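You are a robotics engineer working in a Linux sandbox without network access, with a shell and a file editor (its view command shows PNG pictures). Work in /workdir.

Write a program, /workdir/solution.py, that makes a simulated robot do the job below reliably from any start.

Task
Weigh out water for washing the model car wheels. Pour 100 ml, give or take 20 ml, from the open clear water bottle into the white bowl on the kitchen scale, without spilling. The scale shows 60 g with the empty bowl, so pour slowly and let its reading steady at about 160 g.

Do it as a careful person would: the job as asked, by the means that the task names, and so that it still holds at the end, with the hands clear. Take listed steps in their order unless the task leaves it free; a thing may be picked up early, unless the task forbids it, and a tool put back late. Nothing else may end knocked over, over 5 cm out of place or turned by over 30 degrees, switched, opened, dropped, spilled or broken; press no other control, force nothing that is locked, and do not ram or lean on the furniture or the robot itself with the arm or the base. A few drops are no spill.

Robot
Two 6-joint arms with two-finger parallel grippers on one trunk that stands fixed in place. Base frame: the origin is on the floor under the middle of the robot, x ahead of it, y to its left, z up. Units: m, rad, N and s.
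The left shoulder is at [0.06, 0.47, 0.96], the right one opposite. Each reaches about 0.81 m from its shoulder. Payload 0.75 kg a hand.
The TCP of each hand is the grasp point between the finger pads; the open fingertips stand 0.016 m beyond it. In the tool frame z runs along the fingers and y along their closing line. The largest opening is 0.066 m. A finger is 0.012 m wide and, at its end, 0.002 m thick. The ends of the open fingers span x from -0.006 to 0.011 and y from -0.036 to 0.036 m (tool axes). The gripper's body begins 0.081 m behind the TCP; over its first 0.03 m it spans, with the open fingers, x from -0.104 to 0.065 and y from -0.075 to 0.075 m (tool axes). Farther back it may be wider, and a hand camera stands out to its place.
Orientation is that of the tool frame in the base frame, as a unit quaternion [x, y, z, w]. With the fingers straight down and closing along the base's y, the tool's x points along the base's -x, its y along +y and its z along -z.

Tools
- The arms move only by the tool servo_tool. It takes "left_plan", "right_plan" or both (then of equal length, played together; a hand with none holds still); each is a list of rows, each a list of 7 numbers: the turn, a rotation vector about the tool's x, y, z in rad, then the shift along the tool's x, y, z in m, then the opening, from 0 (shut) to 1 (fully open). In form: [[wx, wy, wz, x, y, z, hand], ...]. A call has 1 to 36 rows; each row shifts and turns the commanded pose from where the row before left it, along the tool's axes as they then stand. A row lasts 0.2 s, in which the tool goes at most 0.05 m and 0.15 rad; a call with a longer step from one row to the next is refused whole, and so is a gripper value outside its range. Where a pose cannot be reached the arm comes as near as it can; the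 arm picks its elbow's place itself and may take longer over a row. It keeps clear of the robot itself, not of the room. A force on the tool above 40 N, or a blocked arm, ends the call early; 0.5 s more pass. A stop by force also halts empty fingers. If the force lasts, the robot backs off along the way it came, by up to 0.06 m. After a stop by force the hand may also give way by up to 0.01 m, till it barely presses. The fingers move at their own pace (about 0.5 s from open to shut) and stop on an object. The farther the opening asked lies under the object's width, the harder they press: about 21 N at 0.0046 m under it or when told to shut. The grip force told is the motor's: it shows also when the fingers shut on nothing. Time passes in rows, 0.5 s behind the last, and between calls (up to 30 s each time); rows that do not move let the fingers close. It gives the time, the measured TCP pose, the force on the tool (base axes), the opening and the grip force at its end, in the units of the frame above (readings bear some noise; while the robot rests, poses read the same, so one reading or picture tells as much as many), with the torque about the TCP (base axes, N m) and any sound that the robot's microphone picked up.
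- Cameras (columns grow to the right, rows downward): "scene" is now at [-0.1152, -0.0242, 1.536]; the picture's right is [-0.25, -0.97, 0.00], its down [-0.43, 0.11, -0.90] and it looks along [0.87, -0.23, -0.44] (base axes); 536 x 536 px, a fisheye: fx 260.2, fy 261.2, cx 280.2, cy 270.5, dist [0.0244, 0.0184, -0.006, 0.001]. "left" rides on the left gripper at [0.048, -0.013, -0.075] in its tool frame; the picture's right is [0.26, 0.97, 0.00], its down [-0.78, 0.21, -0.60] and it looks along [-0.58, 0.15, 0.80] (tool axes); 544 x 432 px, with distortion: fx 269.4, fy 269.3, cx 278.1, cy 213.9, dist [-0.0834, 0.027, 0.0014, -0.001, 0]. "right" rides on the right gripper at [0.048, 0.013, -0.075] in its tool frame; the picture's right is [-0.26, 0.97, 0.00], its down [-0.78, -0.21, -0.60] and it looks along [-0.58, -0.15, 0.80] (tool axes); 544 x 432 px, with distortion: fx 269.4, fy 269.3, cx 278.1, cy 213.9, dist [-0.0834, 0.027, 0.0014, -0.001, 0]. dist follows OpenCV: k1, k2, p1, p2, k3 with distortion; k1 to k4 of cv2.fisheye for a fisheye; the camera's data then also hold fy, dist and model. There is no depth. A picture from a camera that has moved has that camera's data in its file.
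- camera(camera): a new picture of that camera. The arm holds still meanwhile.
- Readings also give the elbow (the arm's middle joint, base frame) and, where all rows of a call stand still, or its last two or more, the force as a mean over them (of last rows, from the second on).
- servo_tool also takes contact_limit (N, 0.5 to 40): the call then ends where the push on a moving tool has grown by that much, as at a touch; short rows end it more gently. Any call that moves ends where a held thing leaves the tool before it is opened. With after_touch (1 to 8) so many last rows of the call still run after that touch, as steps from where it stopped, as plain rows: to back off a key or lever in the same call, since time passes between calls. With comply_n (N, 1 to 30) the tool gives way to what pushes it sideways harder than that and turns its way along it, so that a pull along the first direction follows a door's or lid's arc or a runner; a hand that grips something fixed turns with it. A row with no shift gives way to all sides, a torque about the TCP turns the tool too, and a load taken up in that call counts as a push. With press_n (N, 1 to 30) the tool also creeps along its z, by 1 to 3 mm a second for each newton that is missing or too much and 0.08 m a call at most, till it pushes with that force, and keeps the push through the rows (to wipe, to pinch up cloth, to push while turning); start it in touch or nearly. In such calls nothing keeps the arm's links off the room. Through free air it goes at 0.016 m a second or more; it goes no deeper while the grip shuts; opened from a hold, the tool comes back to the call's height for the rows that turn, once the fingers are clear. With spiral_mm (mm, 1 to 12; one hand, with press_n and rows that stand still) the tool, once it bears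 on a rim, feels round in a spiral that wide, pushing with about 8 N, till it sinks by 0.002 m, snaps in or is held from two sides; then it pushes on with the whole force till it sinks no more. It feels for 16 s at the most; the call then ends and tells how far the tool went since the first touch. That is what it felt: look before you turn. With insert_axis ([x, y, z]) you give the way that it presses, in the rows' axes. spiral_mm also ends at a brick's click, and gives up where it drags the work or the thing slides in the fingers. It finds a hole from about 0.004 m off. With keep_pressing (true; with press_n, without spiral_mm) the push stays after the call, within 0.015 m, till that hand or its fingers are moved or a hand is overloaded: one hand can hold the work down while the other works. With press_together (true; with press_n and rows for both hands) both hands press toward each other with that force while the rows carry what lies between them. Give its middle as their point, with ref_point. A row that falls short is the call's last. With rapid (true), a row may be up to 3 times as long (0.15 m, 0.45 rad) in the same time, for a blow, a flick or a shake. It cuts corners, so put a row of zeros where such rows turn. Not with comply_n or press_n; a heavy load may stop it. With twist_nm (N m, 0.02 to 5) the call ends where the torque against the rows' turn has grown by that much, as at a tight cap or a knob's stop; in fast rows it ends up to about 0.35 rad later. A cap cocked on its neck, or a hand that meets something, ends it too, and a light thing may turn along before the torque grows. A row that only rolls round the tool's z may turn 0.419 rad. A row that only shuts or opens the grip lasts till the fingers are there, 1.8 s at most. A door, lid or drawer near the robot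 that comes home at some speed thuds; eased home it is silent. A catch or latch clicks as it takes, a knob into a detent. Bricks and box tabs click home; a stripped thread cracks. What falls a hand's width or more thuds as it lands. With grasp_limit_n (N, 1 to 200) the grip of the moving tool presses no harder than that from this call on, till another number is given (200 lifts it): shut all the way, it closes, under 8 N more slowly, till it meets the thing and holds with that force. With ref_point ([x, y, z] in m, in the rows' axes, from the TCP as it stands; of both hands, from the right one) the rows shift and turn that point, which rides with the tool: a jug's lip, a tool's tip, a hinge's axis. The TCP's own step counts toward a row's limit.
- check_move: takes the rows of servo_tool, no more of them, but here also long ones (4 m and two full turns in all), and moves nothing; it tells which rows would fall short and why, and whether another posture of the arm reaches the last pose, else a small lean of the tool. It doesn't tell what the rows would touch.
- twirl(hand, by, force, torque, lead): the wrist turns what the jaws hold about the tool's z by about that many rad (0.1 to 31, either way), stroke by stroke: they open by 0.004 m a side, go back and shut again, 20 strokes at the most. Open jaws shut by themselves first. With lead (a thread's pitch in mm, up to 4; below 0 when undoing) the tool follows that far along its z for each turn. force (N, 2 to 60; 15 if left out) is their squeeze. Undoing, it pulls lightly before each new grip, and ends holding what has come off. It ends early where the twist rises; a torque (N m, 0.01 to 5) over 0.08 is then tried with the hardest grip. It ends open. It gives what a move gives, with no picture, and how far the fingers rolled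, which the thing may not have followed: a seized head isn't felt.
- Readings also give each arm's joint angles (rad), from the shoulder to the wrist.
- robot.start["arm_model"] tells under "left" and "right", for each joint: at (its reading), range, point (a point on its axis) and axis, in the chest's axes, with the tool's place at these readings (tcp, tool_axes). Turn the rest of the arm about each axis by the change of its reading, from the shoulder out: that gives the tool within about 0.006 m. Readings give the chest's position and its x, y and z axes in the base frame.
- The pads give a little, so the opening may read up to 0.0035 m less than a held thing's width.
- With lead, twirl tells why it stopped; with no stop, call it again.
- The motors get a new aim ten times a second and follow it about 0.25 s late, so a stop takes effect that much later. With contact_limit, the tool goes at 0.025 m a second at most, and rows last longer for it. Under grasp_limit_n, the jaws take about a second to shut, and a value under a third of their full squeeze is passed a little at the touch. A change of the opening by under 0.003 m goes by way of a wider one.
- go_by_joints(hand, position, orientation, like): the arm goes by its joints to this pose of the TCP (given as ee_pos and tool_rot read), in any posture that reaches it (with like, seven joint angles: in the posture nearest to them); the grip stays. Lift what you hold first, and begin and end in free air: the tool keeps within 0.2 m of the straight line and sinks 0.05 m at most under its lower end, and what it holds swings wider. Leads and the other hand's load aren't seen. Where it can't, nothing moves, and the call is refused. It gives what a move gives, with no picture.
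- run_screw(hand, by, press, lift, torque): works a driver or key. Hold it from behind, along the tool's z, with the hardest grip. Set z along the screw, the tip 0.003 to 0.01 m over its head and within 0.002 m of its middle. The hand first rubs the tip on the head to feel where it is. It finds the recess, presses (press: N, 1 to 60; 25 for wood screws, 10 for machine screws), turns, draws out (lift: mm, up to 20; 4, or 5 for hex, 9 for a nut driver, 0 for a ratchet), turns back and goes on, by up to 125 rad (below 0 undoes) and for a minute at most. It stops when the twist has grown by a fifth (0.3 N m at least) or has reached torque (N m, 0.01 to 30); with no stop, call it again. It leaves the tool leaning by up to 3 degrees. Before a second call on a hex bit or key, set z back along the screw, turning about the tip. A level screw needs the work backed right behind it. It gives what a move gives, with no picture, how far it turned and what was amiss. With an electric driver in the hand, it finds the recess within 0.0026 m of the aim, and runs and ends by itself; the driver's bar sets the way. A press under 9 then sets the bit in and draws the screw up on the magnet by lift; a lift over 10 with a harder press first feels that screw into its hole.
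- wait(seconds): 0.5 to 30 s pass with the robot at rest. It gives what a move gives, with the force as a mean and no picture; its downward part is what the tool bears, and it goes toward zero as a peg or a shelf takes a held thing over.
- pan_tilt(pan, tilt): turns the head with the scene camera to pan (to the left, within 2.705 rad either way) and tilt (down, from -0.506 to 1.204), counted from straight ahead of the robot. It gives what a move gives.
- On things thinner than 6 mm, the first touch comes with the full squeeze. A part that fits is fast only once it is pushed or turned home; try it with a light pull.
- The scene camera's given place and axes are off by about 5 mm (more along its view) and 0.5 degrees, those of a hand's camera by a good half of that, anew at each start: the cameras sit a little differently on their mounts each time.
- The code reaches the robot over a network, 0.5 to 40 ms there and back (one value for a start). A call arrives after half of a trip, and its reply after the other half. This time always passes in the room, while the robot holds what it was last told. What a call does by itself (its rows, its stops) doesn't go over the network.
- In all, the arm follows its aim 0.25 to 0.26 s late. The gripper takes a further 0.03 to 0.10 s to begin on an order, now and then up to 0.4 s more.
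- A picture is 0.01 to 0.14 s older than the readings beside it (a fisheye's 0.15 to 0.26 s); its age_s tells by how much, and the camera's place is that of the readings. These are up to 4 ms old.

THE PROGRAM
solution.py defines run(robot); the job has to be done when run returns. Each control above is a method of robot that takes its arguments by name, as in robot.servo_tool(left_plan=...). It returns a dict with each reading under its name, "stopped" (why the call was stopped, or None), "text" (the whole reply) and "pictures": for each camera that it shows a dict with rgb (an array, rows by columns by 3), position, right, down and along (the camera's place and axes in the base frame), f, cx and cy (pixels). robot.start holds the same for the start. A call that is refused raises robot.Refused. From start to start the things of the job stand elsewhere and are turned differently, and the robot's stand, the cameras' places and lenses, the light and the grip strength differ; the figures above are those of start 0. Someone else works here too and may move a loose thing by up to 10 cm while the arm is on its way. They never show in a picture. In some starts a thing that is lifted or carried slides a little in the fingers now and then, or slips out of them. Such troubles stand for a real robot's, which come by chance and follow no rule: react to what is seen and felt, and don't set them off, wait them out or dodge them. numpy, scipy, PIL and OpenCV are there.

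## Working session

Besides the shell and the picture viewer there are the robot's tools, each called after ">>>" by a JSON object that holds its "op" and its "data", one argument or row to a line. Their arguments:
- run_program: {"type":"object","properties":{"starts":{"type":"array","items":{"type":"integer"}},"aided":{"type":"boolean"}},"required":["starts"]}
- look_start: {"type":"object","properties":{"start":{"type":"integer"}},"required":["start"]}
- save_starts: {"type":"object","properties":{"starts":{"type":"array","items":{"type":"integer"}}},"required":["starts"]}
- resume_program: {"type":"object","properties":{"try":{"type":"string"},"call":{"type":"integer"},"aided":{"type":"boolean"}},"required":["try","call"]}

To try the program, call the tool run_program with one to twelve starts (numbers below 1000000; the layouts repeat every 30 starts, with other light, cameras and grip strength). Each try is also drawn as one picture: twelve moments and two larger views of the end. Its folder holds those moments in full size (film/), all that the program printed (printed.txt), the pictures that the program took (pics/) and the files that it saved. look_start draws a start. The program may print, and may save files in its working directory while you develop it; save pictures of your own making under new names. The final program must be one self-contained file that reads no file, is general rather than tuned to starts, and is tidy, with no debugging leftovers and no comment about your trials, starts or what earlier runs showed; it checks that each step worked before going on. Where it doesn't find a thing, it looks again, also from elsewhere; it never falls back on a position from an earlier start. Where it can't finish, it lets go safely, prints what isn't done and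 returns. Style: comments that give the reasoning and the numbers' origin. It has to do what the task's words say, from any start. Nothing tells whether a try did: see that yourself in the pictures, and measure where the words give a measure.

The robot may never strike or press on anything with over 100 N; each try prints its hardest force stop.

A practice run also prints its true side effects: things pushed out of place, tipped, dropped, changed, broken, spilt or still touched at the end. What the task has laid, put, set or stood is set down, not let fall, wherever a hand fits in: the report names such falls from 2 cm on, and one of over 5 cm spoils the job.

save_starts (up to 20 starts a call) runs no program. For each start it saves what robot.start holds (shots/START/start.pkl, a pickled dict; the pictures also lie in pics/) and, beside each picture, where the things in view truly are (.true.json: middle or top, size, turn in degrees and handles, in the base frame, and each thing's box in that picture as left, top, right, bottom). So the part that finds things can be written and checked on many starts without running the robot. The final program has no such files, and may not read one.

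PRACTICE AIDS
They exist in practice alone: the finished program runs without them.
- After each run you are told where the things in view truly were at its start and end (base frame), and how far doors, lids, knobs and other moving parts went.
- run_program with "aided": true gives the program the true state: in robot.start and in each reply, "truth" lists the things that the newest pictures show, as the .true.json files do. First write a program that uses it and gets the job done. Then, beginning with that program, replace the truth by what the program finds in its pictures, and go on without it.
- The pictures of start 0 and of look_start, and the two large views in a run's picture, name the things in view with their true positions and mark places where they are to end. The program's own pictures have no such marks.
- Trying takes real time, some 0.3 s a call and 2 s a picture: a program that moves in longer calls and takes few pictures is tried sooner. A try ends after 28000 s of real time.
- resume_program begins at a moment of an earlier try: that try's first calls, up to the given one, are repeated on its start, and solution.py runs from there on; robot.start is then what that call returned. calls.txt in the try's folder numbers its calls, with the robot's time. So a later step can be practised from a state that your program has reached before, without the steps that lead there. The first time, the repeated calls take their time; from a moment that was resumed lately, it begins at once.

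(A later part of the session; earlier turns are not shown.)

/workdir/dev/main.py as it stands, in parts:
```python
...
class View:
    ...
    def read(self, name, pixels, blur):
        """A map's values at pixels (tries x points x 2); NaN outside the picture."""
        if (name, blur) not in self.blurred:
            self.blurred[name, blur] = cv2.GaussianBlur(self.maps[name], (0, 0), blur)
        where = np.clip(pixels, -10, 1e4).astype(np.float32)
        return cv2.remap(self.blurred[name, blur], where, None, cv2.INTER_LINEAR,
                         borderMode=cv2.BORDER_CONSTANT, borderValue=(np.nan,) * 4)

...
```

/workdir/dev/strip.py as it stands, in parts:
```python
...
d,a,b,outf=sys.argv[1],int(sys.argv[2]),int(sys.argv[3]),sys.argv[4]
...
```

View /workdir/pics/fin044.png

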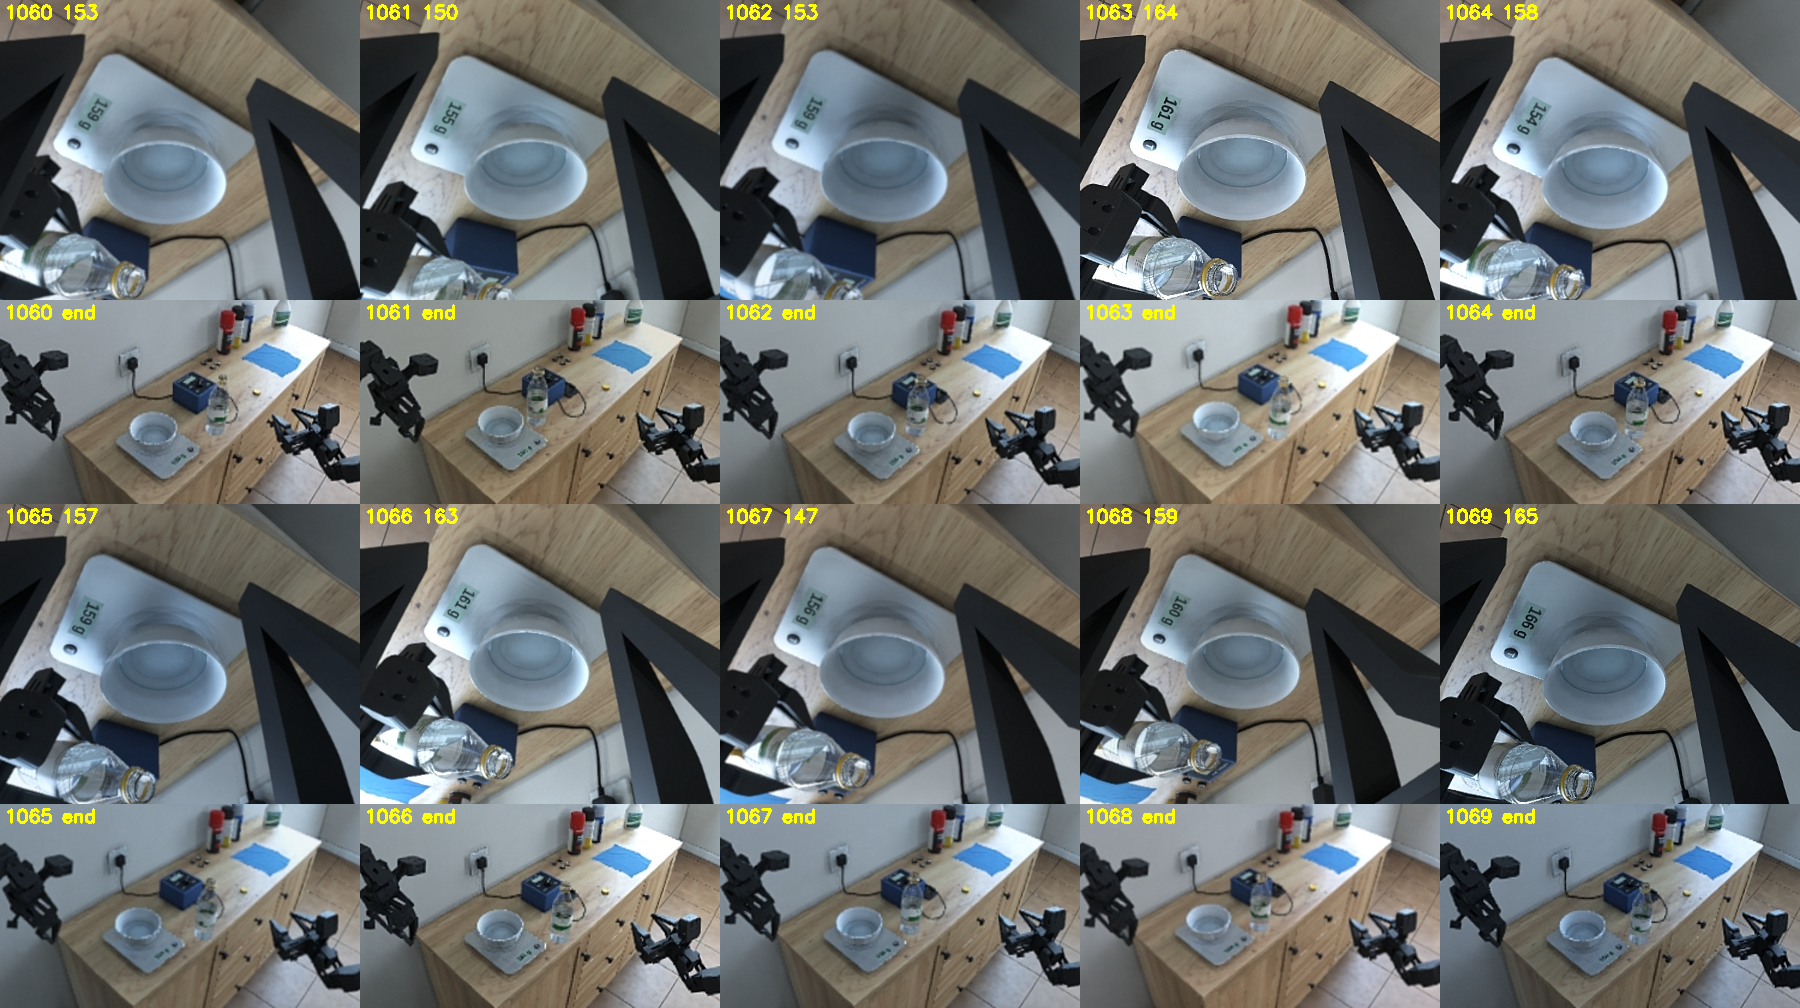

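View /workdir/runs/044_start1069/film.png

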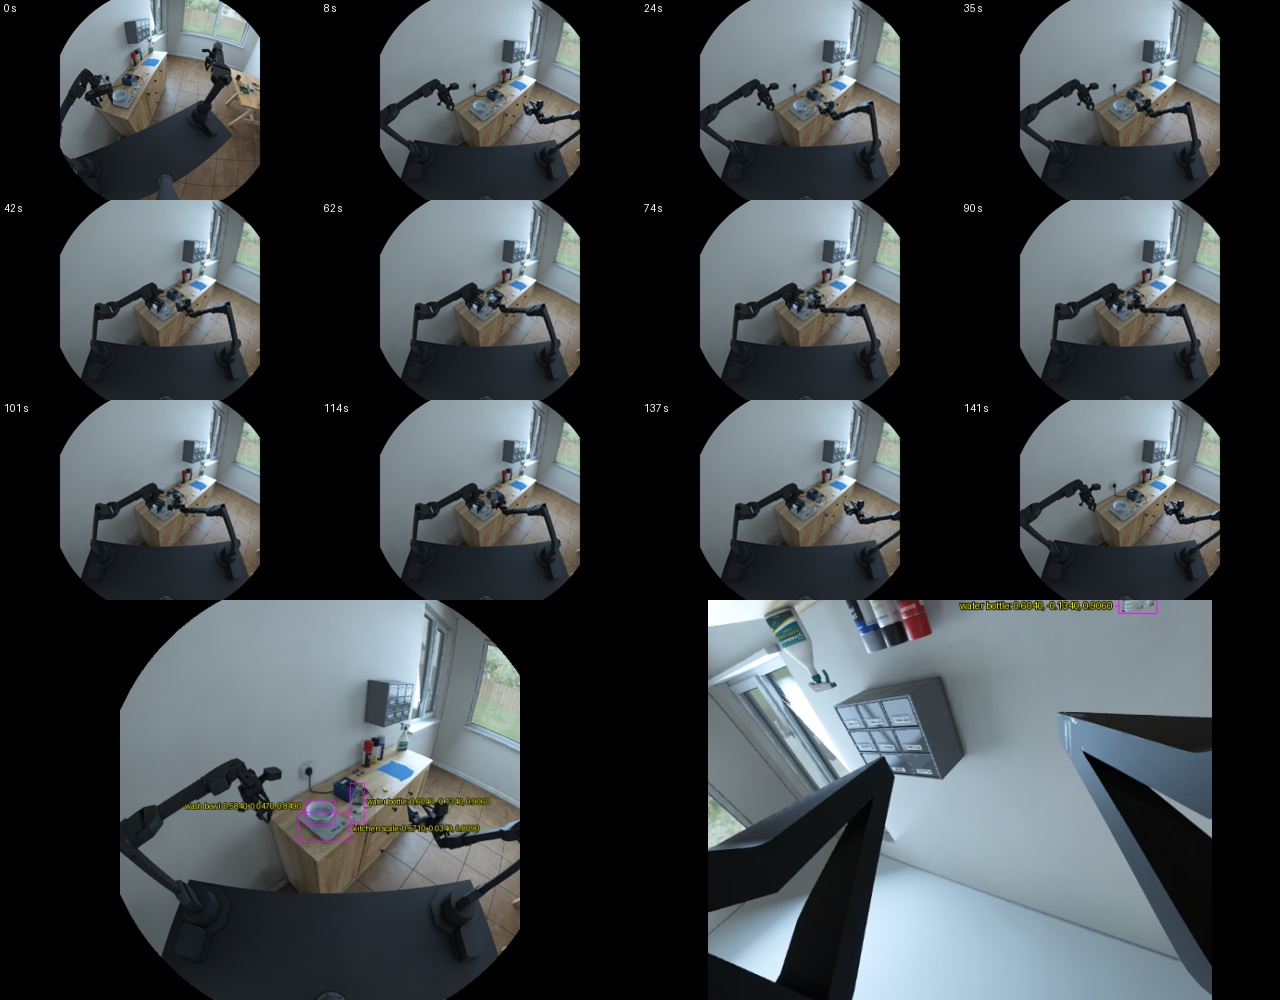

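```bash
cd /workdir/dev; for s in 044_start1068 044_start1066; do echo $s; OMP_NUM_THREADS=1 python3 strip.py /workdir/runs/$s 30 170 /tmp/x.png | awk '{$2="";$3="";print}' | cut -c1-100; done; cmp main.py ../solution.py && echo "solution.py unchanged since the 30 tries"; cd /tmp && python3 -c "
import ast;src=open('/workdir/solution.py').read();ast.parse(src)
import re;print([l.strip() for l in src.splitlines() if re.search(r'\b(trial|start \d|earlier run|debug|TODO|truth)\b',l,re.I)])"
```

```text
044_start1068
43   hold [-5. 0. 5.] middle [668. -87. 903.] lean 2.0
45   hold [-4. 0. 5.] middle [666. -88. 916.] lean 2.0
47   hold [-5. 0. 5.] middle [665. -86. 933.] lean 2.5
49   hold [-5. 0. 5.] middle [667. -87. 935.] lean 2.5
51   hold [-3. 0. 2.] middle [672. -74. 971.] lean 6.4
53   hold [-4. 0. 2.] middle [677. -52. 942.] lean 4.1
55   hold [-4. 0. 2.] middle [677. -52. 941.] lean 4.1
57   hold [-3. 1. 2.] middle [675. -47. 936.] lean 70.1
141   hold [-3. 1. 2.] middle [674. -46. 930.] lean 71.0
146   hold [-3. 1. 2.] middle [676. -49. 927.] lean 70.9
148   hold [-3. 1. 2.] middle [674. -50. 921.] lean 71.1
150   hold [-3. 1. 2.] middle [675. -51. 926.] lean 71.3
152   hold [-3. 1. 1.] middle [674. -50. 935.] lean 70.7
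154   hold [3. 0. 0.] middle [675. -54. 939.] lean 4.5
156   hold [3. 0. 0.] middle [673. -69. 941.] lean 2.9
158   hold [3. 0. 0.] middle [667. -88. 938.] lean 1.4
160   hold [3. 0. 0.] middle [667. -88. 943.] lean 2.4
162   hold [3. 0. 0.] middle [669. -90. 905.] lean 1.9
164   hold [3. 0. 0.] middle [669. -89. 902.] lean 2.0
166   hold [3. 0. 0.] middle [669. -89. 902.] lean 2.1
044_start1066
40   hold [-1. -3. 5.] middle [ 623. -155. 888.] lean 3.3
42   hold [-1. -3. 5.] middle [ 622. -156. 911.] lean 3.6
44   hold [-1. -3. 5.] middle [ 621. -155. 917.] lean 3.2
46   hold [-1. -3. 5.] middle [ 622. -154. 924.] lean 2.4
48   hold [-1. -3. 5.] middle [ 631. -140. 950.] lean 2.6
50   hold [-1. -3. 5.] middle [ 638. -121. 928.] lean 2.2
52   hold [-1. -3. 5.] middle [ 645. -104. 922.] lean 2.6
54   hold [-1. -3. 5.] middle [651. -87. 925.] lean 2.3
56   hold [-1. -3. 6.] middle [651. -82. 925.] lean 65.4
144   hold [-1. -3. 5.] middle [651. -81. 923.] lean 65.9
149   hold [-1. -3. 5.] middle [651. -84. 920.] lean 2.3
151   hold [-1. -3. 5.] middle [ 644. -101. 901.] lean 3.7
153   hold [-1. -3. 5.] middle [ 635. -120. 922.] lean 2.6
155   hold [-1. -3. 5.] middle [ 631. -137. 925.] lean 3.1
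157   hold [-1. -3. 5.] middle [ 623. -156. 922.] lean 3.3
159   hold [-1. -3. 5.] middle [ 623. -156. 931.] lean 2.2
161   hold [-1. -3. 5.] middle [ 624. -157. 888.] lean 2.9
163   hold [-1. -3. 5.] middle [ 624. -156. 889.] lean 2.8
solution.py unchanged since the 30 tries
[]
```

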